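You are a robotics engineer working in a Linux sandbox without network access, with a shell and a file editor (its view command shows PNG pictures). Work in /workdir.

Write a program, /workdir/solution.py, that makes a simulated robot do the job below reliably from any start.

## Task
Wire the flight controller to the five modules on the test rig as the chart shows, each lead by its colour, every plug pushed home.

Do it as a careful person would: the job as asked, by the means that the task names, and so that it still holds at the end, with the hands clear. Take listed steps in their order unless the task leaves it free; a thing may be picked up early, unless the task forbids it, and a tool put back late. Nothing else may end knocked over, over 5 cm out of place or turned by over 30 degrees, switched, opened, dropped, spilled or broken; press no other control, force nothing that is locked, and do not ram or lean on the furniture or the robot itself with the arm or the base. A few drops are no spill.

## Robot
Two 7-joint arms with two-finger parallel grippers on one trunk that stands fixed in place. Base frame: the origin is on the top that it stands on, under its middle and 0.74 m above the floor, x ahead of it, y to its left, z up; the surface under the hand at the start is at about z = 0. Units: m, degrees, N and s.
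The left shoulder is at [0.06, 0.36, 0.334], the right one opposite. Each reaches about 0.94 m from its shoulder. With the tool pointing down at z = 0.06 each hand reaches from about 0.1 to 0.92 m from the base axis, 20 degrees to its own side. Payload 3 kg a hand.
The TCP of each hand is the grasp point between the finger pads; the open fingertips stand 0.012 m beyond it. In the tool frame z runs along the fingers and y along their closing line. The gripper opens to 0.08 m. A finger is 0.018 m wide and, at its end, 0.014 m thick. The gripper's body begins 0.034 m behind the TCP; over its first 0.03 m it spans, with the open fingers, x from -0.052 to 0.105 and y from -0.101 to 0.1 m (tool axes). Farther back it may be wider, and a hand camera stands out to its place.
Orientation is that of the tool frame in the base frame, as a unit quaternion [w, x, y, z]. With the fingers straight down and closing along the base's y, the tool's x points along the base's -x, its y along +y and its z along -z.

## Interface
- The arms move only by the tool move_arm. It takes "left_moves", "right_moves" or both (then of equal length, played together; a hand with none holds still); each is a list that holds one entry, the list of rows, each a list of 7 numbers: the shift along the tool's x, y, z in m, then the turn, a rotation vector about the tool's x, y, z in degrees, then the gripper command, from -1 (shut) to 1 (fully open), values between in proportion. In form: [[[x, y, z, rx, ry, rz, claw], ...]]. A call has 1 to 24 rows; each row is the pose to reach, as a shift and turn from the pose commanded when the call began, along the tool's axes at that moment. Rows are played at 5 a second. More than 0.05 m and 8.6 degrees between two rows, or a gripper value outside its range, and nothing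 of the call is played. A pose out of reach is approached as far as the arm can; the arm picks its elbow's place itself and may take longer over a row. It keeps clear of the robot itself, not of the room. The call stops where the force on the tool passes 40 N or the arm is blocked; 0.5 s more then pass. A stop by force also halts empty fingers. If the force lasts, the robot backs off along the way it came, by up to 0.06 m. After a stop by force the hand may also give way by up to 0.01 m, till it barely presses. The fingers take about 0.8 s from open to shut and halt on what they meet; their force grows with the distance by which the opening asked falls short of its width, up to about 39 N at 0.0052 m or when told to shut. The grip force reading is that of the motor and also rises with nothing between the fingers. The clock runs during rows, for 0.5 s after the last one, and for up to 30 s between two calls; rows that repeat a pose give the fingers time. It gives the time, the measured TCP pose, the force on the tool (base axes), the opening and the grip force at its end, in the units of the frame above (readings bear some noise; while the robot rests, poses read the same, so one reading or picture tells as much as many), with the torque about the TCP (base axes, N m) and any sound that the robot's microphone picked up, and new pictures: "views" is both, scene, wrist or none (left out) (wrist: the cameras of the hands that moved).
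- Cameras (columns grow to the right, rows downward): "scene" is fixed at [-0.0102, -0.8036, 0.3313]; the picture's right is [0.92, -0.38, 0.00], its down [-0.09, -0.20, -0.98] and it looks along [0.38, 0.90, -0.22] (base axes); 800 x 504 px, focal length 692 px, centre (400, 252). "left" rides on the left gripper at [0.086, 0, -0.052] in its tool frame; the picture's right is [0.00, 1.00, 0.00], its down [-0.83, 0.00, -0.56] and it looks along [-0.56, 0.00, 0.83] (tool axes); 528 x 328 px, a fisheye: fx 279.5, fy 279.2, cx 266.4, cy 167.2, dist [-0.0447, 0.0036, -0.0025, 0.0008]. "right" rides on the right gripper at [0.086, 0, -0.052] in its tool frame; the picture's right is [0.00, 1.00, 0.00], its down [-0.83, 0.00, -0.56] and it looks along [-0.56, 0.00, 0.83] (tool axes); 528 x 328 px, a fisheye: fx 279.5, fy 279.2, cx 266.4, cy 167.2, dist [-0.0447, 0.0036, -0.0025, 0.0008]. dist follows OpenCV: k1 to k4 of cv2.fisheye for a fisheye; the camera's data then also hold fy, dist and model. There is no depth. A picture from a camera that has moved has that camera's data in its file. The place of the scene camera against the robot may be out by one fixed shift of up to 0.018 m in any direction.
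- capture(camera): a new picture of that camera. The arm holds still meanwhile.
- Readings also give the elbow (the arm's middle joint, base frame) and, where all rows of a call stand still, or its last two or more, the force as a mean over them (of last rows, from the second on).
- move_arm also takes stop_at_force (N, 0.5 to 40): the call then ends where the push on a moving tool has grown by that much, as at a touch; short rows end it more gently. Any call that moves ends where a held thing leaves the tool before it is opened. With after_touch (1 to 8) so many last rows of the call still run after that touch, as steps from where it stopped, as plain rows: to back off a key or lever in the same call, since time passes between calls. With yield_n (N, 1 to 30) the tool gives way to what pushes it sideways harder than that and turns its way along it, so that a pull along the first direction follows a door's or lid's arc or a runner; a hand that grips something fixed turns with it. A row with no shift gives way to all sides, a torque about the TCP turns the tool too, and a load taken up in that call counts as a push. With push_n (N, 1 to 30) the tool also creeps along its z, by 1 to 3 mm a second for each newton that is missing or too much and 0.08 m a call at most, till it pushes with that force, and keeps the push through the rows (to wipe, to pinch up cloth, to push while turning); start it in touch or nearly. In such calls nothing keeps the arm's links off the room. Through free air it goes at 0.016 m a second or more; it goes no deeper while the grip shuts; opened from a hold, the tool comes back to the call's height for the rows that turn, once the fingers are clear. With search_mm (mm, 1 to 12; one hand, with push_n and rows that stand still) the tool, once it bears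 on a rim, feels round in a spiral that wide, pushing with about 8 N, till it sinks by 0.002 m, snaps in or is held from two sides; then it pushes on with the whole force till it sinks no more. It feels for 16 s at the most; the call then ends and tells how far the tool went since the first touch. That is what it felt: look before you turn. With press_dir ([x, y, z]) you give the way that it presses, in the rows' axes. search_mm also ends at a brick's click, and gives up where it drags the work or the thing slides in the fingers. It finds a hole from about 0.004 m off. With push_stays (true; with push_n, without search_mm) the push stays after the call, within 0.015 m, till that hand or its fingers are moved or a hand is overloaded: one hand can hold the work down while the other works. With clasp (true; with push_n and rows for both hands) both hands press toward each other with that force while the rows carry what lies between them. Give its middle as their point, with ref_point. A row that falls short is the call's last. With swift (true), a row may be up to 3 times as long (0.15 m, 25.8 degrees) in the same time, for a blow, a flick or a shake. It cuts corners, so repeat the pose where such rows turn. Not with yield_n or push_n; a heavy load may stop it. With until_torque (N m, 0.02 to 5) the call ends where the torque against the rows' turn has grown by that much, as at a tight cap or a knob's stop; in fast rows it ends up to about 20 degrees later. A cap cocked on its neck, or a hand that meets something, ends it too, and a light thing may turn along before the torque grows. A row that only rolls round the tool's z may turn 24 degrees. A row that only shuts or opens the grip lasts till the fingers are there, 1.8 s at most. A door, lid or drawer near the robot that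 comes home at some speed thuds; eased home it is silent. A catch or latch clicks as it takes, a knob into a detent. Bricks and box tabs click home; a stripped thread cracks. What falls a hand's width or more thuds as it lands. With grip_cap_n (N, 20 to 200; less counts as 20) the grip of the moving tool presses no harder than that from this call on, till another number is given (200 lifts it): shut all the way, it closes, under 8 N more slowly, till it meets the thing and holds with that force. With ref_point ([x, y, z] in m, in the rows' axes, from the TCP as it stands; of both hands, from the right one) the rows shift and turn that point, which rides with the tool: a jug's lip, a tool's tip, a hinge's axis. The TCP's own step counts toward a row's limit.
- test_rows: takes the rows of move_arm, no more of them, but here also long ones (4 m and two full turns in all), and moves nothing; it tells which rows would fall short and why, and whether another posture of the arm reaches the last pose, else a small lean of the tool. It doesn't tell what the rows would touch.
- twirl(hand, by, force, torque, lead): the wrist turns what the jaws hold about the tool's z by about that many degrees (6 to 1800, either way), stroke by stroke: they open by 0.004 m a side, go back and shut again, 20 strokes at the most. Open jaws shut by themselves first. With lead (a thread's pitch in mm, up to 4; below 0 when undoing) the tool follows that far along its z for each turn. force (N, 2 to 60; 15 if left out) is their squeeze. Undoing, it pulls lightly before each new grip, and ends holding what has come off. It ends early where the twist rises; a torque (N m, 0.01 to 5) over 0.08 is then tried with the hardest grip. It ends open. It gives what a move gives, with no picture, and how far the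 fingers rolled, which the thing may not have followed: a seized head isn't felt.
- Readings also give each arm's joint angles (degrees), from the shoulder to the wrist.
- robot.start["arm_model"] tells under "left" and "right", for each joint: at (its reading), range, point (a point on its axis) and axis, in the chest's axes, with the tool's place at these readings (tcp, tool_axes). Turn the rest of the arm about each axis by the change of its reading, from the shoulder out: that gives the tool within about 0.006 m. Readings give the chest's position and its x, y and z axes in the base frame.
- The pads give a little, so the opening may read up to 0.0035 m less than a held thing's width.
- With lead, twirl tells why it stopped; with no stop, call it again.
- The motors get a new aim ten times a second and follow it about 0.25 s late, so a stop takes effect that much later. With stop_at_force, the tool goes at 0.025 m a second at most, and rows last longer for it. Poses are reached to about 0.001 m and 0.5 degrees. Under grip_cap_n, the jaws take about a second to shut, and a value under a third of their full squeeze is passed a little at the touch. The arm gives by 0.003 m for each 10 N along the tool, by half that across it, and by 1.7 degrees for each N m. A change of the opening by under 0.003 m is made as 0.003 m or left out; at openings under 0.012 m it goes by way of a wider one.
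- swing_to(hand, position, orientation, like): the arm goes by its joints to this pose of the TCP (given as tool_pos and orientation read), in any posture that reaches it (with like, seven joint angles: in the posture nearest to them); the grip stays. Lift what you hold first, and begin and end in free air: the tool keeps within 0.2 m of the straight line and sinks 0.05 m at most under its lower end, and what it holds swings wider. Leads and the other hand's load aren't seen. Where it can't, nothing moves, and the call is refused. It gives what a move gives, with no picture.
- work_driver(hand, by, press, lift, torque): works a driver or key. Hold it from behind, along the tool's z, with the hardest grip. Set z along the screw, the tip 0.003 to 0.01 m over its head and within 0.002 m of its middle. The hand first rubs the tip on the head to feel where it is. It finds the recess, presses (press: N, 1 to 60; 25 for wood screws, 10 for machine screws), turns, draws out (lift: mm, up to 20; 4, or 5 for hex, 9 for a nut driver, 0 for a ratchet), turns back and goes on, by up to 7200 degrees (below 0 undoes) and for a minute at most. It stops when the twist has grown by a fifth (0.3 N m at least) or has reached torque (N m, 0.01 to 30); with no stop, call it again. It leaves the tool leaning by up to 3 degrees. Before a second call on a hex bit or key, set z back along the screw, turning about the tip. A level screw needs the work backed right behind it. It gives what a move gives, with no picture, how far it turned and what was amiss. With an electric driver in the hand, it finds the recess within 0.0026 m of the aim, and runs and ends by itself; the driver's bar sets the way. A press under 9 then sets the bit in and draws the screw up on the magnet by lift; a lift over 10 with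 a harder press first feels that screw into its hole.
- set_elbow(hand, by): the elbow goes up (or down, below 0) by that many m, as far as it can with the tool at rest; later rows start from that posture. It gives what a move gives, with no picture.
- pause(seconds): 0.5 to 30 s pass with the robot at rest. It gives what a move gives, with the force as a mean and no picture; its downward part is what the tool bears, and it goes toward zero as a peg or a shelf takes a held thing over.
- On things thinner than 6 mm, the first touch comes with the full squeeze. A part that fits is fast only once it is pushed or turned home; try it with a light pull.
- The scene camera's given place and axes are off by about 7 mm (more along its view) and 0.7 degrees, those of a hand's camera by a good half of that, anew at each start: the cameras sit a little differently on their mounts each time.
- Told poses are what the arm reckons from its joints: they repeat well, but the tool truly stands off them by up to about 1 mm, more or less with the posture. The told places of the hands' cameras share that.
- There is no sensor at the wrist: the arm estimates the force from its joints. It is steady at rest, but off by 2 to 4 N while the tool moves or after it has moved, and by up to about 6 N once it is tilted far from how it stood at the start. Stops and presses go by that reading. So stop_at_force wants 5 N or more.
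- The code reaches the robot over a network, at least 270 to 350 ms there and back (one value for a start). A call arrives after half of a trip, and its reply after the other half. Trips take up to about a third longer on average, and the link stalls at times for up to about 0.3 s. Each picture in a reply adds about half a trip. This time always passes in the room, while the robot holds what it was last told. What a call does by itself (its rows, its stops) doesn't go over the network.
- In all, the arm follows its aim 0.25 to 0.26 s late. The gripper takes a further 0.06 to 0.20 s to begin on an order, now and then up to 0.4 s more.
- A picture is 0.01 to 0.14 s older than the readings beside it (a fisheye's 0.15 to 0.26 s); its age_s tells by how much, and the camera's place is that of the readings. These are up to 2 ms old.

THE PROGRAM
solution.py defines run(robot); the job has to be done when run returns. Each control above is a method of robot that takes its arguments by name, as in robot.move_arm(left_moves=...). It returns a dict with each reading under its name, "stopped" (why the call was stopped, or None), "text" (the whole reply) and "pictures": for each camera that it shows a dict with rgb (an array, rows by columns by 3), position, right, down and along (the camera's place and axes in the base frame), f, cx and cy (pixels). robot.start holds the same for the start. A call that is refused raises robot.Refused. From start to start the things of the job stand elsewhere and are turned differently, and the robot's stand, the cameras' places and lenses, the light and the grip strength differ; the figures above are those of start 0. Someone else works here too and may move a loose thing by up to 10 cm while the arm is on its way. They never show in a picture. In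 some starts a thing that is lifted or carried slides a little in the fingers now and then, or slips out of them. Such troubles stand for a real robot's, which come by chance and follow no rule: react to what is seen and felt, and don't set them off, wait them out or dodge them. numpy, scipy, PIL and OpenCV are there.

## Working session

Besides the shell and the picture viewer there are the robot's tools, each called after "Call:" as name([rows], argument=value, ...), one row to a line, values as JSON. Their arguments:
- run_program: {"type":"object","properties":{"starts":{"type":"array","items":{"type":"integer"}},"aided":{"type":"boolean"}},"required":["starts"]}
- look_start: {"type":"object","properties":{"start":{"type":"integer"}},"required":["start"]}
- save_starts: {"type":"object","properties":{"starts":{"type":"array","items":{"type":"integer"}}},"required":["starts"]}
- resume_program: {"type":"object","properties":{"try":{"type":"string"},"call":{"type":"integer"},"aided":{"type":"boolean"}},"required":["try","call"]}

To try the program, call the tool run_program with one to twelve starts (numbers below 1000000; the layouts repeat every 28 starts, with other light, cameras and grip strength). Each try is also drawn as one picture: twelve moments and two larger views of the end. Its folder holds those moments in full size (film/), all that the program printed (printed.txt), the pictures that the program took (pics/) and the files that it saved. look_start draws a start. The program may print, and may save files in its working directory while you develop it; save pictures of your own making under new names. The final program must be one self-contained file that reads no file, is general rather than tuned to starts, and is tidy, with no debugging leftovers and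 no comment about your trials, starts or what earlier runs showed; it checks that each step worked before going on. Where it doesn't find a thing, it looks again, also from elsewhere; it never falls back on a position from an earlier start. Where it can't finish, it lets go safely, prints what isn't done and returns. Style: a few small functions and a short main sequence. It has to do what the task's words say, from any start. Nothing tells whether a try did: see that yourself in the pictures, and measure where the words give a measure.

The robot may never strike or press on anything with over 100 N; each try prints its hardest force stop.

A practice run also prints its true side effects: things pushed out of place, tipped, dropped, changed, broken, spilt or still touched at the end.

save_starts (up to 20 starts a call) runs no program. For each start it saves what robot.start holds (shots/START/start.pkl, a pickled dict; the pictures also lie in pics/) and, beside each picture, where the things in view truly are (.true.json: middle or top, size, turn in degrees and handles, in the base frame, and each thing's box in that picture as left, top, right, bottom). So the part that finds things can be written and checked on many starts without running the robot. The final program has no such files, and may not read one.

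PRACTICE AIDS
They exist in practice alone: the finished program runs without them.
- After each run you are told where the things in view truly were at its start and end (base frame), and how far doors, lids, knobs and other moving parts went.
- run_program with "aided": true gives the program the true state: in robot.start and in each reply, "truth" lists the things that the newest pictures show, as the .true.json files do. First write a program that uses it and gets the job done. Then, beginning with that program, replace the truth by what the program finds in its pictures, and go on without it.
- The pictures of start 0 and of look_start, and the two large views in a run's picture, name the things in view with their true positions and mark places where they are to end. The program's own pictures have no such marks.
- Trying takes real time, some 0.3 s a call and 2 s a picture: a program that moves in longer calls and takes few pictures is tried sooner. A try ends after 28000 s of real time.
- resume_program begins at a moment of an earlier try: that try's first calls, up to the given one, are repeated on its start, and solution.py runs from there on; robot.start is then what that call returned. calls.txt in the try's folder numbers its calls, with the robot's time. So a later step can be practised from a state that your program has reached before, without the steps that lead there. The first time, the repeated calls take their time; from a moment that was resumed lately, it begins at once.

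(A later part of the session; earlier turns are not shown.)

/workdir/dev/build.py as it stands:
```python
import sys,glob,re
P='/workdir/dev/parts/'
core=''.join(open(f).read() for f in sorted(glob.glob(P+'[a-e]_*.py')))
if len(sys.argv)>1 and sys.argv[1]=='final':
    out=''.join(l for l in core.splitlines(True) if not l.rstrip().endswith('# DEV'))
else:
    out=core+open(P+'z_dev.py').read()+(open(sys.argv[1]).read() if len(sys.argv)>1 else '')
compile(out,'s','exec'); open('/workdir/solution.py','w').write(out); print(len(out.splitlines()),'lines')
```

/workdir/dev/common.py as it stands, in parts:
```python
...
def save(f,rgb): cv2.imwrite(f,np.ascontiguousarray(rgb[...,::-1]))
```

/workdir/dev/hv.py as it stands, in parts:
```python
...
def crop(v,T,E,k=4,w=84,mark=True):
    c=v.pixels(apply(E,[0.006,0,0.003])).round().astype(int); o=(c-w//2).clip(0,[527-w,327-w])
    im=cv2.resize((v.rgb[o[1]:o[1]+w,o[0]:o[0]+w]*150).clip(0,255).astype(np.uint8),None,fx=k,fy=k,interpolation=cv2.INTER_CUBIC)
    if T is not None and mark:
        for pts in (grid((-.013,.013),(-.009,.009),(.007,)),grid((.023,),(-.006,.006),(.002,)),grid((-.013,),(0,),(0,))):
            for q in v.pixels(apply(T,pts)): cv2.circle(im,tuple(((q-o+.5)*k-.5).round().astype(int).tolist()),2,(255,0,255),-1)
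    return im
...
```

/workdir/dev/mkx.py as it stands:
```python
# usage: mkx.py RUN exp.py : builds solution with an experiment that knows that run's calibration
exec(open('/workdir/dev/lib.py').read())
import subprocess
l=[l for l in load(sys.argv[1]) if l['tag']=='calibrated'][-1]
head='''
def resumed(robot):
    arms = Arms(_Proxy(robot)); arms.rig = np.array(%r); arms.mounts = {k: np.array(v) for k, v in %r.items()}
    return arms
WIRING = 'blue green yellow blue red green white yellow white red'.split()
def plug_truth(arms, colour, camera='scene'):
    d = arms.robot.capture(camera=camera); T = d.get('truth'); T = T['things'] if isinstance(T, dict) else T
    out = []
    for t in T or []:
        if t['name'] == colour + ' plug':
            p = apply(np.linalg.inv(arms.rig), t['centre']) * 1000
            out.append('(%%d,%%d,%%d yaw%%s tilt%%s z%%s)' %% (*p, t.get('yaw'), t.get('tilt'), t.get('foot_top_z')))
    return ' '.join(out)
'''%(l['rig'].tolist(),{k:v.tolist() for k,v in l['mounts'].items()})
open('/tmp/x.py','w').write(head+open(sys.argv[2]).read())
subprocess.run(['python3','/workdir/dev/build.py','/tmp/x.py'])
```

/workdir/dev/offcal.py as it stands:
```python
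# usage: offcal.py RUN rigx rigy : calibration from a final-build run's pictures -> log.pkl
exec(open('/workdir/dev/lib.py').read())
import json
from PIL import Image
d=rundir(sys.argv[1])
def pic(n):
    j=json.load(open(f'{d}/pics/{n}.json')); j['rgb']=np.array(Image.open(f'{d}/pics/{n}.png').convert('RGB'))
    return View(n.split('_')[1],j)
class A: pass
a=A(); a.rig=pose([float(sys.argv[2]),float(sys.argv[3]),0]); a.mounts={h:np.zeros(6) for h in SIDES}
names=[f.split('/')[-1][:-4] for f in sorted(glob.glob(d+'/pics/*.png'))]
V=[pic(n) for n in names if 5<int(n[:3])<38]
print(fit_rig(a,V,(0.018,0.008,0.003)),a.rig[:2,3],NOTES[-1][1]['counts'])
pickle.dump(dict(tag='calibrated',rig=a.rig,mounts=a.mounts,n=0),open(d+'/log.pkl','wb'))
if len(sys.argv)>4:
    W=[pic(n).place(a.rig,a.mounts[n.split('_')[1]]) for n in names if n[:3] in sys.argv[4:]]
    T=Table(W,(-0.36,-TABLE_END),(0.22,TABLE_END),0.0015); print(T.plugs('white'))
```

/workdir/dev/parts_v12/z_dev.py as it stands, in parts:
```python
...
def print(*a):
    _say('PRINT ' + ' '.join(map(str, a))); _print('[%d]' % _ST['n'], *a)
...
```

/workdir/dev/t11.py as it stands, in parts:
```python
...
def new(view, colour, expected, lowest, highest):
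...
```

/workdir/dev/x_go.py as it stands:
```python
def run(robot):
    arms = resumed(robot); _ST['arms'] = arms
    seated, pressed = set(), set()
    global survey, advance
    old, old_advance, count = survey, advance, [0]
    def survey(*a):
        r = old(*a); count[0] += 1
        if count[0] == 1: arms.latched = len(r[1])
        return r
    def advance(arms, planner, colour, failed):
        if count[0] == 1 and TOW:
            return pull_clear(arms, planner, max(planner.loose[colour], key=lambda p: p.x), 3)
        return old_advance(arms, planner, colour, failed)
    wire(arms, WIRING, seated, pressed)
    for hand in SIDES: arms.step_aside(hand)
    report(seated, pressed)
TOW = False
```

Call:
run_program(starts=[273,274,275,278,281,282,283,285,293,294,300,305])

```text
start 273: the program ran to its end; ended at 2217 s after 857 calls; force stops 0; side effects: none; picture: runs/044_start273/film.png
truly, at the start (base frame, m): yellow lead middle [0.237, -0.293, 0.003]; yellow plug middle [0.353, -0.249, 0.007], turned -94.0 degrees; yellow plug middle [0.346, -0.352, 0.007], turned -94.0 degrees; blue lead middle [0.236, 0.241, 0.003]; blue plug middle [0.358, 0.221, 0.007], turned -124.0 degrees; blue plug middle [0.3, 0.135, 0.007], turned -124.0 degrees; red lead middle [0.294, -0.023, 0.004]; red plug middle [0.393, 0.046, 0.007], turned -80.0 degrees; red plug middle [0.416, -0.056, 0.007], turned -85.0 degrees; green lead middle [0.218, -0.485, 0.003]; green plug middle [0.309, -0.4, 0.007], turned -72.0 degrees; green plug middle [0.341, -0.498, 0.007], turned -72.0 degrees; white lead middle [0.255, -0.042, 0.003]; white plug middle [0.376, -0.017, 0.007], turned -99.0 degrees; white plug middle [0.354, -0.117, 0.007], turned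 -102.0 degrees; wiring chart middle [0.666, -0.141, 0.133], turned -91.0 degrees
truly, at the end (base frame, m): yellow lead middle [0.359, -0.156, 0.019]; yellow plug middle [0.452, -0.045, 0.036], turned -90.0 degrees; yellow plug middle [0.452, -0.285, 0.036], turned 90.0 degrees; blue lead middle [0.358, -0.004, 0.025]; blue plug middle [0.452, 0.12, 0.036], turned 91.0 degrees; blue plug middle [0.452, -0.085, 0.036], turned -90.0 degrees; red lead middle [0.374, -0.279, 0.023]; red plug middle [0.452, -0.125, 0.036], turned -90.0 degrees; red plug middle [0.452, -0.435, 0.036], turned -90.0 degrees; green lead middle [0.351, -0.058, 0.015]; green plug middle [0.452, 0.035, 0.036], turned -90.0 degrees; green plug middle [0.452, -0.165, 0.036], turned -90.0 degrees; white lead middle [0.346, -0.278, 0.015]; white plug middle [0.452, -0.205, 0.036], turned -90.0 degrees; white plug middle [0.452, -0.36, 0.036], turned -90.0 degrees
Trying again: the fingers did not close on the green plug's sides.
Trying again: the fingers did not close on the green plug's sides.
Trying again: the fingers did not close on the cord.
Trying again: the fingers did not close on the green plug's sides.
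Trying again: the fingers did not close on the green plug's sides.
All five leads are plugged in and pushed home.

start 274: the program ran to its end; ended at 2067 s after 804 calls; force stops 0; side effects: none; picture: runs/044_start274/film.png
truly, at the start (base frame, m): yellow lead middle [0.23, -0.142, 0.003]; yellow plug middle [0.292, -0.035, 0.007], turned -55.0 degrees; yellow plug middle [0.352, -0.12, 0.007], turned -55.0 degrees; blue lead middle [0.248, 0.276, 0.003]; blue plug middle [0.362, 0.325, 0.007], turned -91.0 degrees; blue plug middle [0.359, 0.221, 0.007], turned -91.0 degrees; red lead middle [0.251, 0.212, 0.004]; red plug middle [0.353, 0.283, 0.007], turned -80.0 degrees; red plug middle [0.371, 0.18, 0.007], turned -81.0 degrees; green lead middle [0.265, -0.305, 0.003]; green plug middle [0.364, -0.23, 0.007], turned -78.0 degrees; green plug middle [0.386, -0.332, 0.007], turned -78.0 degrees; white lead middle [0.251, 0.048, 0.003]; white plug middle [0.347, 0.126, 0.007], turned -76.0 degrees; white plug middle [0.373, 0.025, 0.007], turned -76.0 degrees; wiring chart middle [0.664, 0.068, 0.133], turned -90.0 degrees
truly, at the end (base frame, m): yellow lead middle [0.356, 0.035, 0.015]; yellow plug middle [0.452, 0.155, 0.036], turned -90.0 degrees; yellow plug middle [0.452, -0.085, 0.036], turned -90.0 degrees; blue lead middle [0.35, 0.211, 0.018]; blue plug middle [0.452, 0.32, 0.036], turned -90.0 degrees; blue plug middle [0.452, 0.115, 0.036], turned -90.0 degrees; red lead middle [0.374, -0.081, 0.023]; red plug middle [0.452, 0.075, 0.036], turned -89.0 degrees; red plug middle [0.452, -0.235, 0.036], turned -90.0 degrees; green lead middle [0.35, 0.139, 0.015]; green plug middle [0.452, 0.235, 0.036],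 turned -89.0 degrees; green plug middle [0.452, 0.035, 0.036], turned -90.0 degrees; white lead middle [0.346, -0.078, 0.014]; white plug middle [0.452, -0.005, 0.036], turned -90.0 degrees; white plug middle [0.452, -0.16, 0.036], turned -90.0 degrees
Trying again: the fingers did not close on the blue plug's sides.
Trying again: the fingers did not close on the blue plug's sides.
All five leads are plugged in and pushed home.

start 275: the program ran to its end; ended at 1943 s after 741 calls; force stops 0; side effects: none; picture: runs/044_start275/film.png
truly, at the start (base frame, m): yellow lead middle [0.228, -0.03, 0.003]; yellow plug middle [0.321, 0.052, 0.007], turned -74.0 degrees; yellow plug middle [0.35, -0.048, 0.007], turned -74.0 degrees; blue lead middle [0.298, 0.412, 0.003]; blue plug middle [0.421, 0.424, 0.007], turned -109.0 degrees; blue plug middle [0.387, 0.326, 0.007], turned -109.0 degrees; red lead middle [0.281, 0.252, 0.003]; red plug middle [0.402, 0.279, 0.007], turned -102.0 degrees; red plug middle [0.38, 0.177, 0.007], turned -102.0 degrees; green lead middle [0.312, -0.327, 0.003]; green plug middle [0.411, -0.253, 0.007], turned -78.0 degrees; green plug middle [0.433, -0.355, 0.007], turned -78.0 degrees; white lead middle [0.266, 0.041, 0.004]; white plug middle [0.352, 0.13, 0.007], turned -69.0 degrees; white plug middle [0.389, 0.033, 0.007], turned -69.0 degrees; wiring chart middle [0.669, 0.05, 0.133], turned -90.0 degrees
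truly, at the end (base frame, m): yellow lead middle [0.356, 0.035, 0.014]; yellow plug middle [0.452, 0.155, 0.036], turned -89.0 degrees; yellow plug middle [0.452, -0.085, 0.036], turned -90.0 degrees; blue lead middle [0.355, 0.205, 0.022]; blue plug middle [0.452, 0.32, 0.036], turned 90.0 degrees; blue plug middle [0.452, 0.115, 0.036], turned -90.0 degrees; red lead middle [0.374, -0.079, 0.024]; red plug middle [0.452, 0.075, 0.036], turned -90.0 degrees; red plug middle [0.452, -0.235, 0.036], turned -90.0 degrees; green lead middle [0.354, 0.115, 0.028]; green plug middle [0.452, 0.235, 0.036], turned 90.0 degrees; green plug middle [0.452, 0.035, 0.036], turned -90.0 degrees; white lead middle [0.352, -0.108, 0.024]; white plug middle [0.452, -0.005, 0.036], turned 90.0 degrees; white plug middle [0.452, -0.16, 0.036], turned -90.0 degrees
All five leads are plugged in and pushed home.

start 278: the program ran to its end; ended at 2699 s after 1002 calls; force stops 0; side effects: none; picture: runs/044_start278/film.png
truly, at the start (base frame, m): yellow lead middle [0.223, -0.157, 0.003]; yellow plug middle [0.317, -0.077, 0.007], turned -74.0 degrees; yellow plug middle [0.345, -0.177, 0.007], turned -74.0 degrees; blue lead middle [0.196, 0.121, 0.005]; blue plug middle [0.285, 0.195, 0.009], turned -76.0 degrees; blue plug middle [0.311, 0.135, 0.007], turned -57.0 degrees; red lead middle [0.258, 0.133, 0.003]; red plug middle [0.374, 0.17, 0.007], turned -99.0 degrees; red plug middle [0.365, 0.066, 0.007], turned -95.0 degrees; green lead middle [0.239, -0.363, 0.003]; green plug middle [0.355, -0.321, 0.007], turned -95.0 degrees; green plug middle [0.346, -0.425, 0.007], turned -95.0 degrees; white lead middle [0.276, 0.044, 0.007];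 white plug middle [0.385, 0.105, 0.007], turned -89.0 degrees; white plug middle [0.387, 0.001, 0.007], turned -89.0 degrees; wiring chart middle [0.662, -0.047, 0.133], turned -90.0 degrees
truly, at the end (base frame, m): yellow lead middle [0.356, -0.067, 0.014]; yellow plug middle [0.452, 0.055, 0.036], turned -90.0 degrees; yellow plug middle [0.452, -0.185, 0.036], turned -90.0 degrees; blue lead middle [0.35, 0.117, 0.017]; blue plug middle [0.452, 0.22, 0.036], turned -90.0 degrees; blue plug middle [0.452, 0.015, 0.036], turned -90.0 degrees; red lead middle [0.375, -0.18, 0.028]; red plug middle [0.452, -0.025, 0.036], turned -90.0 degrees; red plug middle [0.452, -0.335, 0.036], turned -90.0 degrees; green lead middle [0.367, 0.057, 0.032]; green plug middle [0.452, 0.135, 0.036], turned -89.0 degrees; green plug middle [0.452, -0.065, 0.036], turned 90.0 degrees; white lead middle [0.363, -0.144, 0.026]; white plug middle [0.452, -0.105, 0.036], turned -90.0 degrees; white plug middle [0.452, -0.26, 0.036], turned 90.0 degrees
Trying again: the plug has slid back in the fingers.
Trying again: the fingers did not close on the green plug's sides.
Trying again: the fingers did not close on the green plug's sides.
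Trying again: the plug has slid back in the fingers.
Trying again: the blue plug sits at a bad angle in the fingers.
Trying again: the blue plug sits at a bad angle in the fingers.
All five leads are plugged in and pushed home.

start 281: the program ran to its end; ended at 1879 s after 728 calls; force stops 0; side effects: none; picture: runs/044_start281/film.png
truly, at the start (base frame, m): yellow lead middle [0.24, -0.175, 0.003]; yellow plug middle [0.361, -0.147, 0.007], turned -101.0 degrees; yellow plug middle [0.34, -0.249, 0.007], turned -101.0 degrees; blue lead middle [0.271, 0.182, 0.004]; blue plug middle [0.393, 0.205, 0.007], turned -104.0 degrees; blue plug middle [0.368, 0.104, 0.007], turned -104.0 degrees; red lead middle [0.263, 0.107, 0.003]; red plug middle [0.372, 0.165, 0.007], turned -87.0 degrees; red plug middle [0.378, 0.061, 0.007], turned -87.0 degrees; green lead middle [0.261, -0.407, 0.003]; green plug middle [0.342, -0.313, 0.007], turned -66.0 degrees; green plug middle [0.385, -0.408, 0.007], turned -66.0 degrees; white lead middle [0.304, -0.128, 0.004]; white plug middle [0.419, -0.084, 0.007], turned -94.0 degrees; white plug middle [0.412, -0.188, 0.007], turned -94.0 degrees; wiring chart middle [0.67, -0.087, 0.133], turned -91.0 degrees
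truly, at the end (base frame, m): yellow lead middle [0.356, -0.063, 0.015]; yellow plug middle [0.452, 0.055, 0.036], turned -90.0 degrees; yellow plug middle [0.452, -0.185, 0.036], turned -90.0 degrees; blue lead middle [0.35, 0.114, 0.016]; blue plug middle [0.452, 0.22, 0.036], turned -89.0 degrees; blue plug middle [0.452, 0.015, 0.036], turned -90.0 degrees; red lead middle [0.374, -0.182, 0.024]; red plug middle [0.452, -0.025, 0.036], turned -89.0 degrees; red plug middle [0.452, -0.335, 0.036], turned -90.0 degrees; green lead middle [0.35, 0.036, 0.014]; green plug middle [0.452, 0.135, 0.036], turned -89.0 degrees; green plug middle [0.452, -0.065, 0.036], turned -90.0 degrees; white lead middle [0.347, -0.172, 0.016]; white plug middle [0.452, -0.105, 0.036], turned -90.0 degrees; white plug middle [0.452, -0.26, 0.036], turned 90.0 degrees
All five leads are plugged in and pushed home.

start 282: the program ran to its end; ended at 2029 s after 782 calls; force stops 0; side effects: none; picture: runs/044_start282/film.png
truly, at the start (base frame, m): yellow lead middle [0.207, -0.174, 0.004]; yellow plug middle [0.33, -0.188, 0.007], turned -121.0 degrees; yellow plug middle [0.276, -0.276, 0.007], turned -123.0 degrees; blue lead middle [0.239, 0.099, 0.004]; blue plug middle [0.352, 0.149, 0.007], turned -91.0 degrees; blue plug middle [0.351, 0.045, 0.007], turned -91.0 degrees; red lead middle [0.266, 0.057, 0.003]; red plug middle [0.383, 0.1, 0.007], turned -93.0 degrees; red plug middle [0.374, -0.004, 0.007], turned -95.0 degrees; green lead middle [0.245, -0.303, 0.003]; green plug middle [0.363, -0.265, 0.007], turned -97.0 degrees; green plug middle [0.351, -0.368, 0.007], turned -97.0 degrees; white lead middle [0.275, -0.117, 0.003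]; white plug middle [0.374, -0.043, 0.007], turned -78.0 degrees; white plug middle [0.395, -0.145, 0.007], turned -78.0 degrees; wiring chart middle [0.669, -0.1, 0.133], turned -90.0 degrees
truly, at the end (base frame, m): yellow lead middle [0.356, -0.113, 0.015]; yellow plug middle [0.452, 0.005, 0.036], turned -90.0 degrees; yellow plug middle [0.452, -0.235, 0.036], turned -90.0 degrees; blue lead middle [0.35, 0.063, 0.017]; blue plug middle [0.452, 0.17, 0.036], turned -89.0 degrees; blue plug middle [0.452, -0.035, 0.036], turned -90.0 degrees; red lead middle [0.374, -0.229, 0.022]; red plug middle [0.452, -0.075, 0.036], turned -90.0 degrees; red plug middle [0.452, -0.385, 0.036], turned -90.0 degrees; green lead middle [0.35, -0.018, 0.014]; green plug middle [0.452, 0.085, 0.036], turned -90.0 degrees; green plug middle [0.452, -0.115, 0.036], turned -90.0 degrees; white lead middle [0.346, -0.235, 0.014]; white plug middle [0.452, -0.155, 0.036], turned -90.0 degrees; white plug middle [0.452, -0.31, 0.036], turned -90.0 degrees
Trying again: the fingers did not close on the blue plug's sides.
All five leads are plugged in and pushed home.

start 283: the program ran to its end; ended at 2116 s after 790 calls; force stops 0; side effects: none; picture: runs/044_start283/film.png
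truly, at the start (base frame, m): yellow lead middle [0.197, -0.167, 0.003]; yellow plug middle [0.298, -0.138, 0.007], turned -100.0 degrees; yellow plug middle [0.312, -0.166, 0.007], turned -64.0 degrees; blue lead middle [0.296, 0.385, 0.003]; blue plug middle [0.419, 0.369, 0.007], turned -122.0 degrees; blue plug middle [0.363, 0.281, 0.007], turned -122.0 degrees; red lead middle [0.17, 0.03, 0.004]; red plug middle [0.284, 0.08, 0.007], turned -92.0 degrees; red plug middle [0.281, -0.025, 0.007], turned -89.0 degrees; green lead middle [0.269, -0.427, 0.003]; green plug middle [0.352, -0.335, 0.007], turned -67.0 degrees; green plug middle [0.392, -0.431, 0.007], turned -67.0 degrees; white lead middle [0.256, -0.04, 0.003]; white plug middle [0.37, 0.002, 0.007], turned -95.0 degrees; white plug middle [0.364, -0.102, 0.007], turned -93.0 degrees; wiring chart middle [0.619, -0.05, 0.133], turned -90.0 degrees
truly, at the end (base frame, m): yellow lead middle [0.306, -0.064, 0.014]; yellow plug middle [0.402, 0.055, 0.036], turned -89.0 degrees; yellow plug middle [0.402, -0.185, 0.036], turned -90.0 degrees; blue lead middle [0.3, 0.115, 0.016]; blue plug middle [0.402, 0.22, 0.036], turned -90.0 degrees; blue plug middle [0.402, 0.015, 0.036], turned -90.0 degrees; red lead middle [0.324, -0.179, 0.023]; red plug middle [0.402, -0.025, 0.036], turned -90.0 degrees; red plug middle [0.402, -0.335, 0.036], turned -90.0 degrees; green lead middle [0.345, 0.048, 0.027]; green plug middle [0.402, -0.065, 0.036], turned -90.0 degrees; green plug middle [0.402, 0.135, 0.036], turned 90.0 degrees; white lead middle [0.295, -0.185, 0.016]; white plug middle [0.402, -0.105, 0.036], turned -90.0 degrees; white plug middle [0.402, -0.26, 0.036], turned -90.0 degrees
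All five leads are plugged in and pushed home.

start 285: the program ran to its end; ended at 2138 s after 807 calls; force stops 1, the hardest at 40 N; side effects: none; picture: runs/044_start285/film.png
truly, at the start (base frame, m): yellow lead middle [0.299, -0.241, 0.003]; yellow plug middle [0.388, -0.156, 0.007], turned -71.0 degrees; yellow plug middle [0.422, -0.254, 0.007], turned -71.0 degrees; blue lead middle [0.272, 0.217, 0.003]; blue plug middle [0.352, 0.31, 0.007], turned -66.0 degrees; blue plug middle [0.396, 0.216, 0.007], turned -66.0 degrees; red lead middle [0.212, 0.078, 0.003]; red plug middle [0.317, 0.143, 0.007], turned -83.0 degrees; red plug middle [0.329, 0.039, 0.007], turned -83.0 degrees; green lead middle [0.238, -0.438, 0.003]; green plug middle [0.324, -0.349, 0.007], turned -69.0 degrees; green plug middle [0.361, -0.446, 0.007], turned -69.0 degrees; white lead middle [0.302, -0.058, 0.003]; white plug middle [0.402, 0.015, 0.007], turned -78.0 degrees; white plug middle [0.423, -0.087, 0.007], turned -78.0 degrees; wiring chart middle [0.669, -0.05, 0.133], turned -90.0 degrees
truly, at the end (base frame, m): yellow lead middle [0.356, -0.064, 0.017]; yellow plug middle [0.452, -0.185, 0.036], turned 89.0 degrees; yellow plug middle [0.452, 0.055, 0.036], turned 90.0 degrees; blue lead middle [0.35, 0.11, 0.018]; blue plug middle [0.452, 0.22, 0.036], turned -90.0 degrees; blue plug middle [0.452, 0.015, 0.036], turned -90.0 degrees; red lead middle [0.373, -0.181, 0.024]; red plug middle [0.452, -0.025, 0.036], turned -90.0 degrees; red plug middle [0.452, -0.335, 0.036], turned -90.0 degrees; green lead middle [0.35, 0.037, 0.014]; green plug middle [0.452, 0.135, 0.036], turned -90.0 degrees; green plug middle [0.452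, -0.065, 0.036], turned -91.0 degrees; white lead middle [0.345, -0.178, 0.015]; white plug middle [0.452, -0.105, 0.036], turned -90.0 degrees; white plug middle [0.452, -0.26, 0.036], turned -90.0 degrees
Trying again: the hand did not get to where the lead goes.
Trying again: the yellow plug sits at a bad angle in the fingers.
All five leads are plugged in and pushed home.

start 293: the program ran to its end; ended at 2631 s after 1047 calls; force stops 2, the hardest at 41 N; side effects: none; picture: runs/044_start293/film.png
truly, at the start (base frame, m): yellow lead middle [0.222, -0.196, 0.003]; yellow plug middle [0.329, -0.133, 0.007], turned -84.0 degrees; yellow plug middle [0.339, -0.237, 0.007], turned -84.0 degrees; blue lead middle [0.179, 0.183, 0.003]; blue plug middle [0.289, 0.239, 0.007], turned -87.0 degrees; blue plug middle [0.293, 0.136, 0.007], turned -91.0 degrees; red lead middle [0.216, 0.066, 0.004]; red plug middle [0.34, 0.087, 0.007], turned -106.0 degrees; red plug middle [0.31, -0.013, 0.008], turned -105.0 degrees; green lead middle [0.256, -0.328, 0.003]; green plug middle [0.367, -0.273, 0.007], turned -89.0 degrees; green plug middle [0.37, -0.377, 0.007], turned -89.0 degrees; white lead middle [0.301, -0.041, 0.003]; white plug middle [0.42, -0.007, 0.007], turned -99.0 degrees; white plug middle [0.404, -0.109, 0.007], turned -99.0 degrees; wiring chart middle [0.664, -0.09, 0.133], turned -90.0 degrees
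truly, at the end (base frame, m): yellow lead middle [0.356, -0.115, 0.013]; yellow plug middle [0.452, 0.005, 0.036], turned -90.0 degrees; yellow plug middle [0.452, -0.235, 0.036], turned -90.0 degrees; blue lead middle [0.35, 0.066, 0.017]; blue plug middle [0.452, 0.17, 0.036], turned -90.0 degrees; blue plug middle [0.452, -0.035, 0.036], turned -91.0 degrees; red lead middle [0.374, -0.231, 0.021]; red plug middle [0.449, -0.075, 0.037], turned -88.0 degrees; red plug middle [0.452, -0.385, 0.036], turned -90.0 degrees; green lead middle [0.399, -0.015, 0.023]; green plug middle [0.452, 0.085, 0.036], turned -90.0 degrees; green plug middle [0.452, -0.115, 0.036], turned -91.0 degrees; white lead middle [0.352, -0.21, 0.015]; white plug middle [0.452, -0.155, 0.036], turned -90.0 degrees; white plug middle [0.452, -0.31, 0.036], turned -90.0 degrees
Trying again: the white plug is no longer where it was.
Trying again: the white plug is no longer where it was.
Trying again: the fingers did not close on the white plug's sides.
Trying again: the hand did not get to where the lead goes.
Trying again: the fingers did not close on the white plug's sides.
Trying again: the fingers did not close on the white plug's sides.
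Trying again: the fingers did not close on the cord.
Trying again: the fingers did not close on the blue plug's sides.
Trying again: the red plug is no longer where it was.
Trying again: the fingers did not close on the red plug's sides.
All five leads are plugged in and pushed home.

start 294: the program ran to its end; ended at 2733 s after 1014 calls; force stops 0; side effects: none; picture: runs/044_start294/film.png
truly, at the start (base frame, m): yellow lead middle [0.218, -0.205, 0.003]; yellow plug middle [0.317, -0.129, 0.007], turned -77.0 degrees; yellow plug middle [0.339, -0.231, 0.007], turned -77.0 degrees; blue lead middle [0.233, 0.208, 0.004]; blue plug middle [0.314, 0.307, 0.007], turned -61.0 degrees; blue plug middle [0.35, 0.213, 0.007], turned -59.0 degrees; red lead middle [0.282, 0.114, 0.004]; red plug middle [0.395, 0.165, 0.007], turned -90.0 degrees; red plug middle [0.394, 0.06, 0.007], turned -91.0 degrees; green lead middle [0.261, -0.4, 0.003]; green plug middle [0.371, -0.343, 0.007], turned -87.0 degrees; green plug middle [0.376, -0.447, 0.007], turned -87.0 degrees; white lead middle [0.281, -0.064, 0.003]; white plug middle [0.388, -0.026, 0.007], turned -87.0 degrees; white plug middle [0.394, -0.13, 0.007], turned -87.0 degrees; wiring chart middle [0.669, -0.05, 0.133], turned -90.0 degrees
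truly, at the end (base frame, m): yellow lead middle [0.357, -0.065, 0.014]; yellow plug middle [0.452, 0.055, 0.036], turned -90.0 degrees; yellow plug middle [0.452, -0.185, 0.036], turned -90.0 degrees; blue lead middle [0.351, 0.111, 0.015]; blue plug middle [0.452, 0.22, 0.036], turned -90.0 degrees; blue plug middle [0.452, 0.015, 0.036], turned -90.0 degrees; red lead middle [0.377, -0.18, 0.017]; red plug middle [0.452, -0.335, 0.036], turned 90.0 degrees; red plug middle [0.452, -0.025, 0.036], turned 90.0 degrees; green lead middle [0.349, 0.037, 0.016]; green plug middle [0.452, 0.135, 0.036], turned -90.0 degrees; green plug middle [0.452, -0.065, 0.036], turned -90.0 degrees; white lead middle [0.345, -0.193, 0.022]; white plug middle [0.452, -0.26, 0.036], turned 90.0 degrees; white plug middle [0.452, -0.105, 0.036], turned 90.0 degrees
Trying again: the yellow plug sits at a bad angle in the fingers.
Trying again: the fingers did not close on the cord.
Trying again: the red lead offers no hold.
Trying again: the fingers did not close on the cord.
Trying again: the red lead offers no hold.
Trying again: the blue plug sits at a bad angle in the fingers.
All five leads are plugged in and pushed home.

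start 300: the program ran to its end; ended at 1933 s after 735 calls; force stops 0; side effects: none; picture: runs/044_start300/film.png
truly, at the start (base frame, m): yellow lead middle [0.208, -0.106, 0.004]; yellow plug middle [0.311, -0.033, 0.007], turned -76.0 degrees; yellow plug middle [0.326, -0.135, 0.007], turned -80.0 degrees; blue lead middle [0.344, 0.354, 0.003]; blue plug middle [0.468, 0.347, 0.007], turned -118.0 degrees; blue plug middle [0.419, 0.255, 0.007], turned -118.0 degrees; red lead middle [0.249, 0.096, 0.003]; red plug middle [0.343, 0.177, 0.007], turned -74.0 degrees; red plug middle [0.371, 0.077, 0.007], turned -74.0 degrees; green lead middle [0.253, -0.312, 0.003]; green plug middle [0.376, -0.306, 0.007], turned -112.0 degrees; green plug middle [0.338, -0.402, 0.007], turned -112.0 degrees; white lead middle [0.252, -0.03, 0.003]; white plug middle [0.361, 0.029, 0.007], turned -87.0 degrees; white plug middle [0.366, -0.075, 0.007], turned -87.0 degrees; wiring chart middle [0.665, -0.069, 0.133], turned -89.0 degrees
truly, at the end (base frame, m): yellow lead middle [0.356, -0.062, 0.015]; yellow plug middle [0.452, 0.055, 0.036], turned -90.0 degrees; yellow plug middle [0.452, -0.185, 0.036], turned -90.0 degrees; blue lead middle [0.356, 0.101, 0.025]; blue plug middle [0.452, 0.22, 0.036], turned 90.0 degrees; blue plug middle [0.452, 0.015, 0.036], turned -90.0 degrees; red lead middle [0.375, -0.179, 0.025]; red plug middle [0.452, -0.025, 0.036], turned -89.0 degrees; red plug middle [0.452, -0.335, 0.036], turned -90.0 degrees; green lead middle [0.354, 0.054, 0.017]; green plug middle [0.452, 0.135, 0.036], turned -90.0 degrees; green plug middle [0.452, -0.065, 0.036], turned 90.0 degrees; white lead middle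 [0.346, -0.183, 0.013]; white plug middle [0.452, -0.105, 0.036], turned -90.0 degrees; white plug middle [0.452, -0.26, 0.036], turned -90.0 degrees
All five leads are plugged in and pushed home.

start 305: the program ran to its end; ended at 2225 s after 858 calls; force stops 0; side effects: none; picture: runs/044_start305/film.png
truly, at the start (base frame, m): yellow lead middle [0.237, -0.244, 0.004]; yellow plug middle [0.36, -0.209, 0.007], turned -97.0 degrees; yellow plug middle [0.335, -0.312, 0.007], turned -96.0 degrees; blue lead middle [0.204, 0.178, 0.003]; blue plug middle [0.328, 0.174, 0.007], turned -117.0 degrees; blue plug middle [0.281, 0.081, 0.007], turned -117.0 degrees; red lead middle [0.27, -0.076, 0.003]; red plug middle [0.36, 0.007, 0.007], turned -70.0 degrees; red plug middle [0.393, -0.088, 0.007], turned -77.0 degrees; green lead middle [0.26, -0.343, 0.003]; green plug middle [0.382, -0.365, 0.007], turned -124.0 degrees; green plug middle [0.322, -0.45, 0.007], turned -124.0 degrees; white lead middle [0.265, -0.087, 0.004]; white plug middle [0.398, -0.038, 0.007], turned -88.0 degrees; white plug middle [0.352, -0.15, 0.007], turned -89.0 degrees; wiring chart middle [0.669, -0.1, 0.133], turned -90.0 degrees
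truly, at the end (base frame, m): yellow lead middle [0.356, -0.113, 0.015]; yellow plug middle [0.452, 0.005, 0.036], turned -90.0 degrees; yellow plug middle [0.452, -0.235, 0.036], turned -90.0 degrees; blue lead middle [0.351, 0.06, 0.017]; blue plug middle [0.452, 0.17, 0.036], turned -90.0 degrees; blue plug middle [0.452, -0.035, 0.036], turned -90.0 degrees; red lead middle [0.375, -0.226, 0.024]; red plug middle [0.452, -0.075, 0.036], turned -90.0 degrees; red plug middle [0.452, -0.385, 0.036], turned -90.0 degrees; green lead middle [0.354, 0.001, 0.021]; green plug middle [0.452, 0.085, 0.036], turned -90.0 degrees; green plug middle [0.452, -0.115, 0.036], turned 90.0 degrees; white lead middle [0.417, -0.21, 0.025]; white plug middle [0.452, -0.31, 0.036], turned -90.0 degrees; white plug middle [0.452, -0.155, 0.036], turned -90.0 degrees
Trying again: the blue plug sits at a bad angle in the fingers.
Trying again: the fingers did not close on the red plug's sides.
Trying again: the fingers did not close on the red plug's sides.
All five leads are plugged in and pushed home.
```

```bash
cd /workdir && ls runs/044_start293/pics/*.png | sed 's/.*\///;s/.png//' | awk -F_ '$1+0>=720' | sort -n | tr '\n' ' '; ls runs/044_start293/film; cat runs/044_start293/printed.txt | tail -3
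```

```text
725_left 725_right 726_left 726_right 727_left 727_right 730_right 733_right 748_right 750_right 751_right 770_left 770_right 771_left 771_right 772_left 772_right 775_right 779_left 779_right 780_left 780_right 781_left 781_right 784_left 788_right 792_left 810_left 810_right 811_left 811_right 812_left 812_right 815_right 818_right 826_right 840_right 841_right 842_right 846_right 847_right 849_right 864_right 865_right 869_right 885_right 886_right 887_right 891_right 892_right 893_right 908_right 912_right 934_left 934_right 935_left 935_right 936_left 936_right 1112_left 1112_right 1113_left 1113_right 1114_left 1114_right 00_0s.png
01_51s.png
02_107s.png
03_220s.png
04_383s.png
05_597s.png
06_881s.png
07_1088s.png
08_1341s.png
09_1745s.png
10_2147s.png
11_2631s.png
Trying again: the red plug is no longer where it was.
Trying again: the fingers did not close on the red plug's sides.
All five leads are plugged in and pushed home.
```

View /workdir/runs/044_start293/film.png

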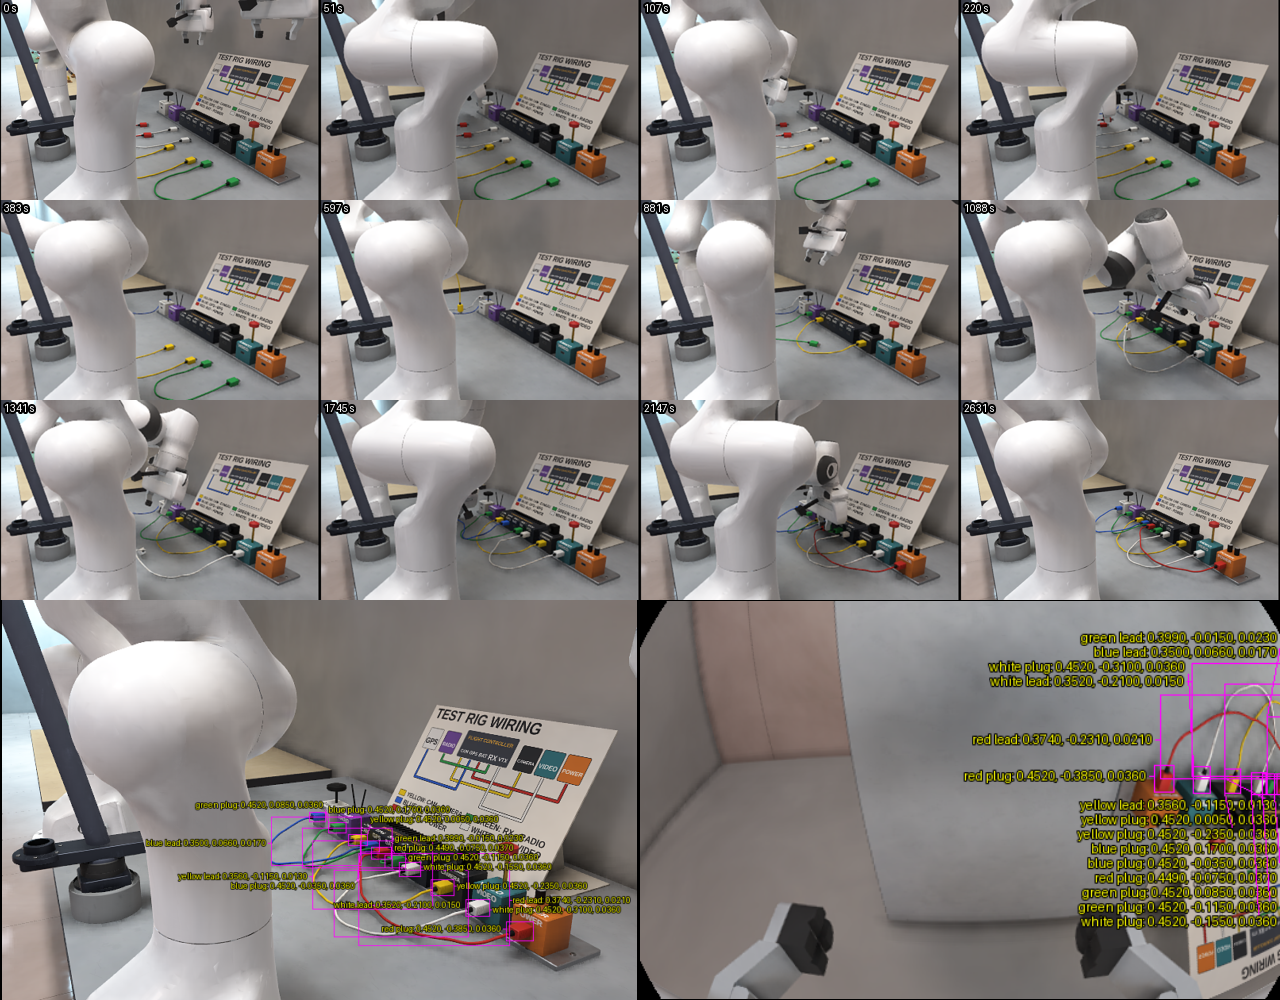

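```bash
cd /workdir && python3 - <<'EOF'
from PIL import Image, ImageDraw
names='815_right 818_right 826_right 846_right 869_right 891_right 908_right 912_right 934_left 1112_left'.split()
W,H=528,328
im=Image.new('RGB',(W*3,H*4))
for i,n in enumerate(names):
    p=Image.open(f'runs/044_start293/pics/{n}.png').convert('RGB')
    ImageDraw.Draw(p).text((5,5),n,fill=(255,255,0))
    im.paste(p,(W*(i%3),H*(i//3)))
for k,n in enumerate(['934_left','1112_left']):
    p=Image.open(f'runs/044_start293/pics/{n}.png').convert('RGB').crop((110,160,242,242)).resize((W,H),Image.BICUBIC)
    im.paste(p,(W*(1+k),H*3))
im.save('pics/a.png')
EOF
```

```text
(no output)
```

View /workdir/pics/a.png

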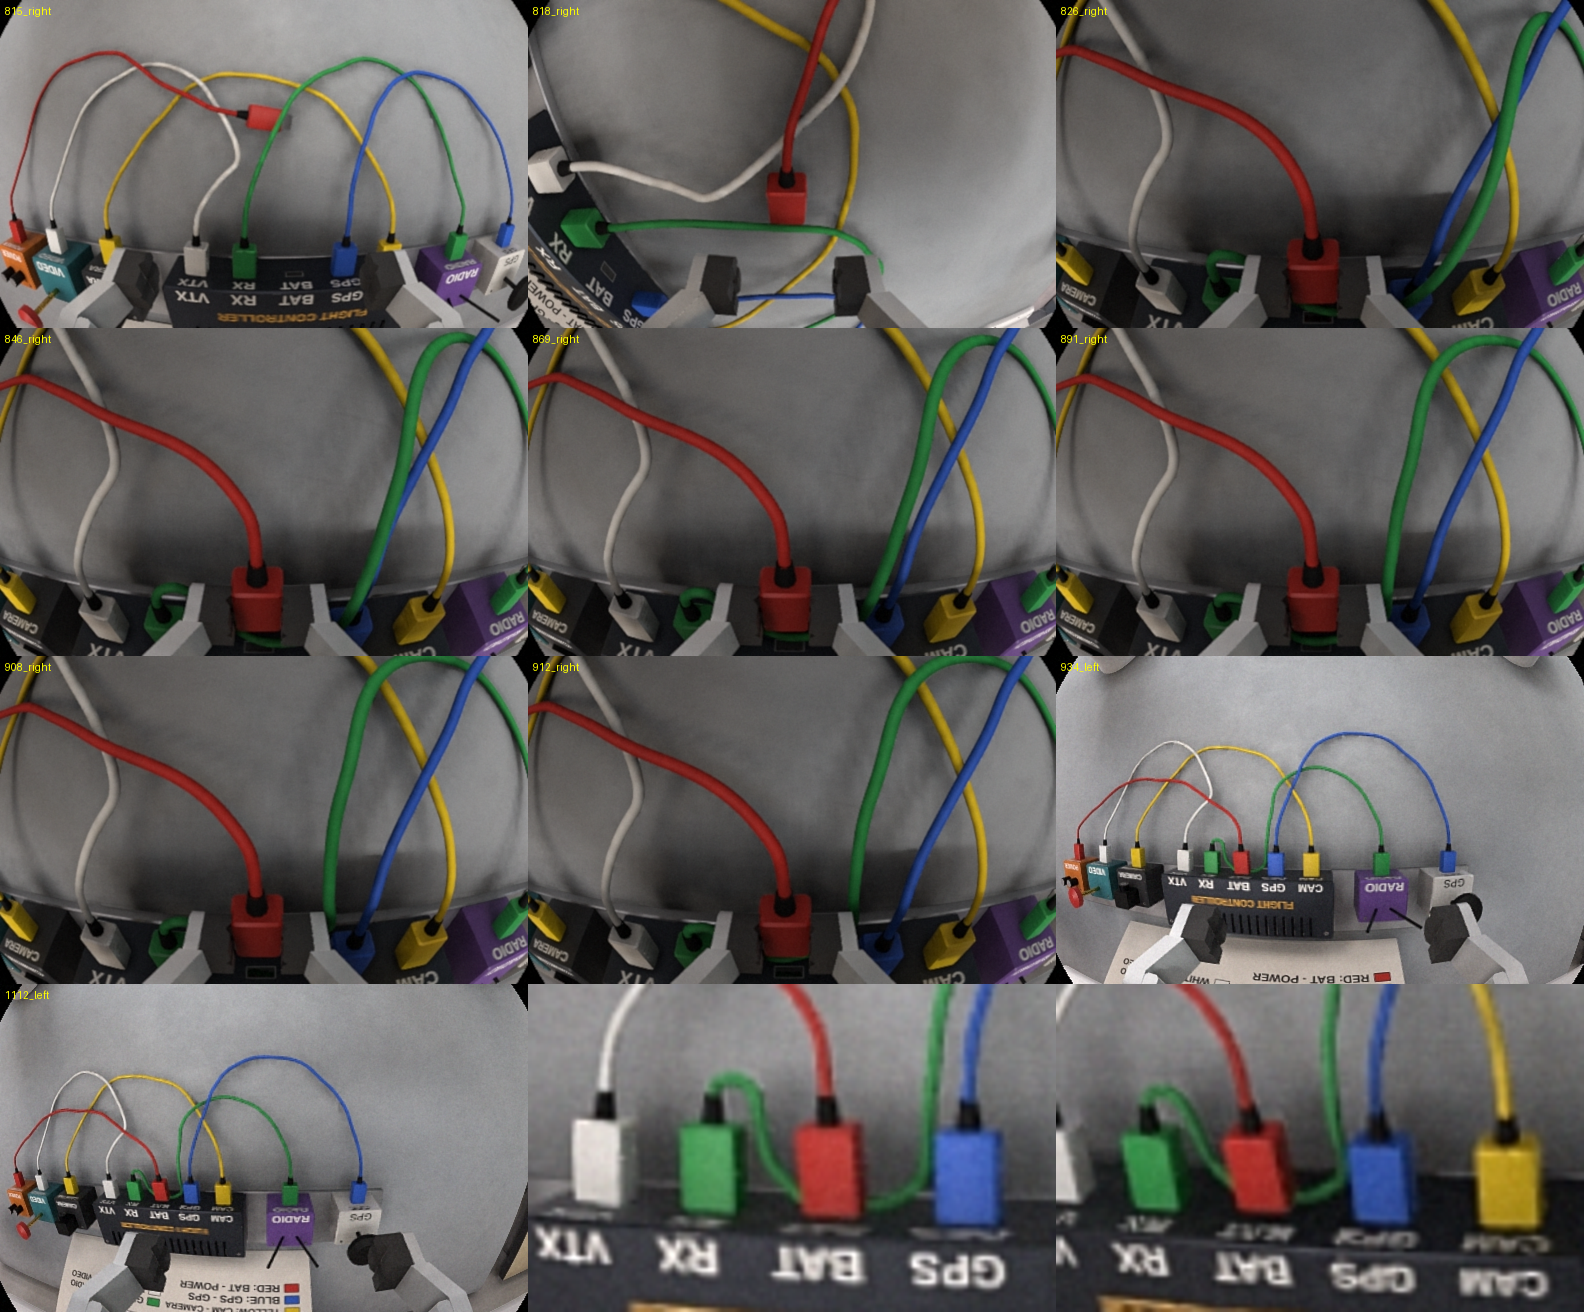

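```bash
cd /workdir && python3 dev/offcal.py 044_start293 0.465 -0.1; python3 - <<'EOF'
L=[l.split() for l in open('/workdir/runs/044_start293/calls.txt') if l.split()[0].isdigit()]
s=[(int(l[0]),l[3][:5],float(l[1])) for l in L]
for i in range(700,len(s)-5):
    if [x[1] for x in s[i:i+5]]==['swing','swing','move_','move_','move_'] and s[i+3][2]-s[i+2][2]>3.2: print(s[i],end=' ')
EOF
python3 dev/mkx.py 044_start293 dev/x_go.py
```

```text
True [ 0.46 -0.1 ] Counter({'right': 34, 'left': 33})
(704, 'swing', 1967.5) (713, 'swing', 1993.8) (743, 'swing', 2065.9) (865, 'swing', 2287.8) (1041, 'swing', 2613.9) 1403 lines
```

Call:
resume_program(try="044_start293", call=742)

```text
start 293: the program ran to its end; ended at 2603 s after 284 calls; force stops 0; side effects: none; picture: runs/045_start293/film.png
truly, at the start (base frame, m): yellow lead middle [0.222, -0.196, 0.003]; yellow plug middle [0.329, -0.133, 0.007], turned -84.0 degrees; yellow plug middle [0.339, -0.237, 0.007], turned -84.0 degrees; blue lead middle [0.179, 0.183, 0.003]; blue plug middle [0.289, 0.239, 0.007], turned -87.0 degrees; blue plug middle [0.293, 0.136, 0.007], turned -91.0 degrees; red lead middle [0.216, 0.066, 0.004]; red plug middle [0.34, 0.087, 0.007], turned -106.0 degrees; red plug middle [0.31, -0.013, 0.008], turned -105.0 degrees; green lead middle [0.256, -0.328, 0.003]; green plug middle [0.367, -0.273, 0.007], turned -89.0 degrees; green plug middle [0.37, -0.377, 0.007], turned -89.0 degrees; white lead middle [0.301, -0.041, 0.003]; white plug middle [0.42, -0.007, 0.007], turned -99.0 degrees; white plug middle [0.404, -0.109, 0.007], turned -99.0 degrees; wiring chart middle [0.664, -0.09, 0.133], turned -90.0 degrees
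truly, at the end (base frame, m): yellow lead middle [0.356, -0.114, 0.014]; yellow plug middle [0.452, 0.005, 0.036], turned -90.0 degrees; yellow plug middle [0.452, -0.235, 0.036], turned -90.0 degrees; blue lead middle [0.349, 0.066, 0.018]; blue plug middle [0.452, 0.17, 0.036], turned -90.0 degrees; blue plug middle [0.452, -0.035, 0.036], turned -91.0 degrees; red lead middle [0.374, -0.231, 0.021]; red plug middle [0.452, -0.076, 0.036], turned -88.0 degrees; red plug middle [0.452, -0.385, 0.036], turned -90.0 degrees; green lead middle [0.386, -0.011, 0.021]; green plug middle [0.452, 0.085, 0.036], turned -90.0 degrees; green plug middle [0.452, -0.115, 0.036], turned -90.0 degrees; white lead middle [0.353, -0.21, 0.015]; white plug middle [0.452, -0.155, 0.036], turned -90.0 degrees; white plug middle [0.452, -0.31, 0.036], turned -90.0 degrees
[284] All five leads are plugged in and pushed home.
```

```bash
cd /workdir && awk '$1<110' runs/045_start293/notes.txt | grep -v "relax" | cut -c1-150 | sed 's/ J:.*//' | head -70
```

```text
  5 survey outs:(26.4 26.1 27.1 26.8 None 28.4 28.3 29.4 28.3 29.5) latched:0
  5 options best:((2.5 r(-125,-6,76 s0.84) right/0/0 4)) loose:(r(-125,-6,76 s0.84))
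  8 close plugs:(r(-123,-1,81 s1.32)) plug:r(-125,-6,76 s0.84)
  9 step step:r(-125,-6,76 s0.84) right/0/0 4
 11 behind back:[-0.3 9] colour:red
 11 pick grasp:right/4/0 gap:0.005 entry:0 crowd:[0.12 0.15]
 16 gripped width:0.017 plug:r(-123,-1,81 s1.32) grasp:right/4/0
 18 carried
 19 held back:[-0.45 -1.5] pitch:3.6 edge:0.43 colour:red
 19 sight hole:[0 -0.019 0.158]
 23 push depth:0.668 force:[-6.3 -0.0854 1.6] snap:False
 24 push depth:1.35 force:[-11.2 -1.47 3] snap:False
 25 push depth:2.72 force:[-15.3 -2.86 5.4] snap:False
 26 push depth:3.3 force:[-17.2 -0.76 3.4] snap:False
 27 push depth:5.15 force:[-19.6 1.35 1.5] snap:False
 28 push depth:5.46 force:[-26.9 -1.34 4.3] snap:False
 29 push depth:5.46 force:[-32.1 -0.926 3.1] snap:False
 30 push depth:5.74 force:[-37.4 0.587 4.5] snap:False
 34 held back:[0.3 -0.45] pitch:0.2 edge:0.5 colour:red
 34 sight hole:None
 35 held back:[-0.15 0.3] pitch:-0.2 edge:0.51 colour:red
 35 sight hole:None
 36 held back:[0.15 0.3] pitch:-0.2 edge:0.505 colour:red
 36 sight hole:None
 38    ! move_arm stopped in row 17 (right hand): the force on the tool changed by as much as was asked; the commanded pose now lies on the row's line
 38 feel touched:True depth:-1.28
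 40 held back:[-0.15 -0.75] pitch:0.6 edge:0.519 colour:red
 40 sight hole:None
 41 held back:[0.15 -0.6] pitch:0.4 edge:0.517 colour:red
 41 sight hole:None
 42 held back:[0.15 0] pitch:-0.2 edge:0.53 colour:red
 42 sight hole:None
 45 push depth:1.36 force:[-5.4 -0.287 0.1] snap:False
 46 push depth:2.61 force:[-10.4 -2.08 2] snap:False
 47 push depth:3.36 force:[-12.2 0.328 0.9] snap:False
 48 push depth:3.91 force:[-18.6 -0.0569 2.8] snap:False
 49 push depth:5.18 force:[-23 -0.447 4.3] snap:False
 50 push depth:6.48 force:[-23.6 0.455 1.6] snap:False
 51 push depth:6.53 force:[-29.7 0.0688 3.8] snap:False
 52 push depth:6.88 force:[-35.3 -0.0183 3.2] snap:False
 56 held back:[-0.3 0.6] pitch:-0.8 edge:0.383 colour:red
 56 sight hole:None
 57 held back:[0.3 -0.15] pitch:0.2 edge:0.446 colour:red
 57 sight hole:[0 0.266 0.101]
 59    ! move_arm stopped in row 17 (right hand): the force on the tool changed by as much as was asked; the commanded pose now lies on the row's line
 59 feel touched:True depth:0.142
 61 held back:[0.15 0.15] pitch:6.39e-13 edge:0.439 colour:red
 61 sight hole:[0 0.244 -0.0396]
 64 push depth:1.89 force:[-5.7 -0.487 3] snap:False
 65 push depth:2.35 force:[-8.2 -0.081 2.1] snap:False
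 66 push depth:3 force:[-12.4 -0.871 3] snap:False
 67 push depth:4.3 force:[-17.4 -0.96 5.7] snap:False
 68 push depth:5.2 force:[-21.5 -1.15 2.9] snap:False
 69 push depth:5.2 force:[-25.4 -0.541 3.6] snap:False
 70 push depth:6.77 force:[-28.5 -1.63 2.6] snap:False
 71 push depth:6.72 force:[-33 0.276 3.3] snap:False
 72 push depth:8.52 force:[-37.8 -0.412 5.8] snap:False
 76 held back:[-0.3 -0.45] pitch:-1.8 edge:0.488 colour:red
 76 sight hole:[0 0.194 -0.153]
 78    ! move_arm stopped in row 19 (right hand): the force on the tool changed by as much as was asked; the commanded pose now lies on the row's line
 78 feel touched:True depth:1.3
 80 held back:[0.15 0.9] pitch:-0.2 edge:0.471 colour:red
 80 sight hole:[0 0.154 -0.144]
 84 push depth:0.939 force:[-3.8 -1.59 0.3] snap:False
 85 push depth:2.22 force:[-7.9 -1.48 1.9] snap:False
 86 push depth:3.19 force:[-11.1 -0.774 2.5] snap:False
 87 push depth:3.97 force:[-16.1 -1.16 3.9] snap:False
 88 push depth:5.59 force:[-19.5 -0.755 2.4] snap:False
 89 push depth:6.47 force:[-22.2 1.35 1] snap:False
 90 push depth:6.77 force:[-29.2 -0.932 3.4] snap:False
```

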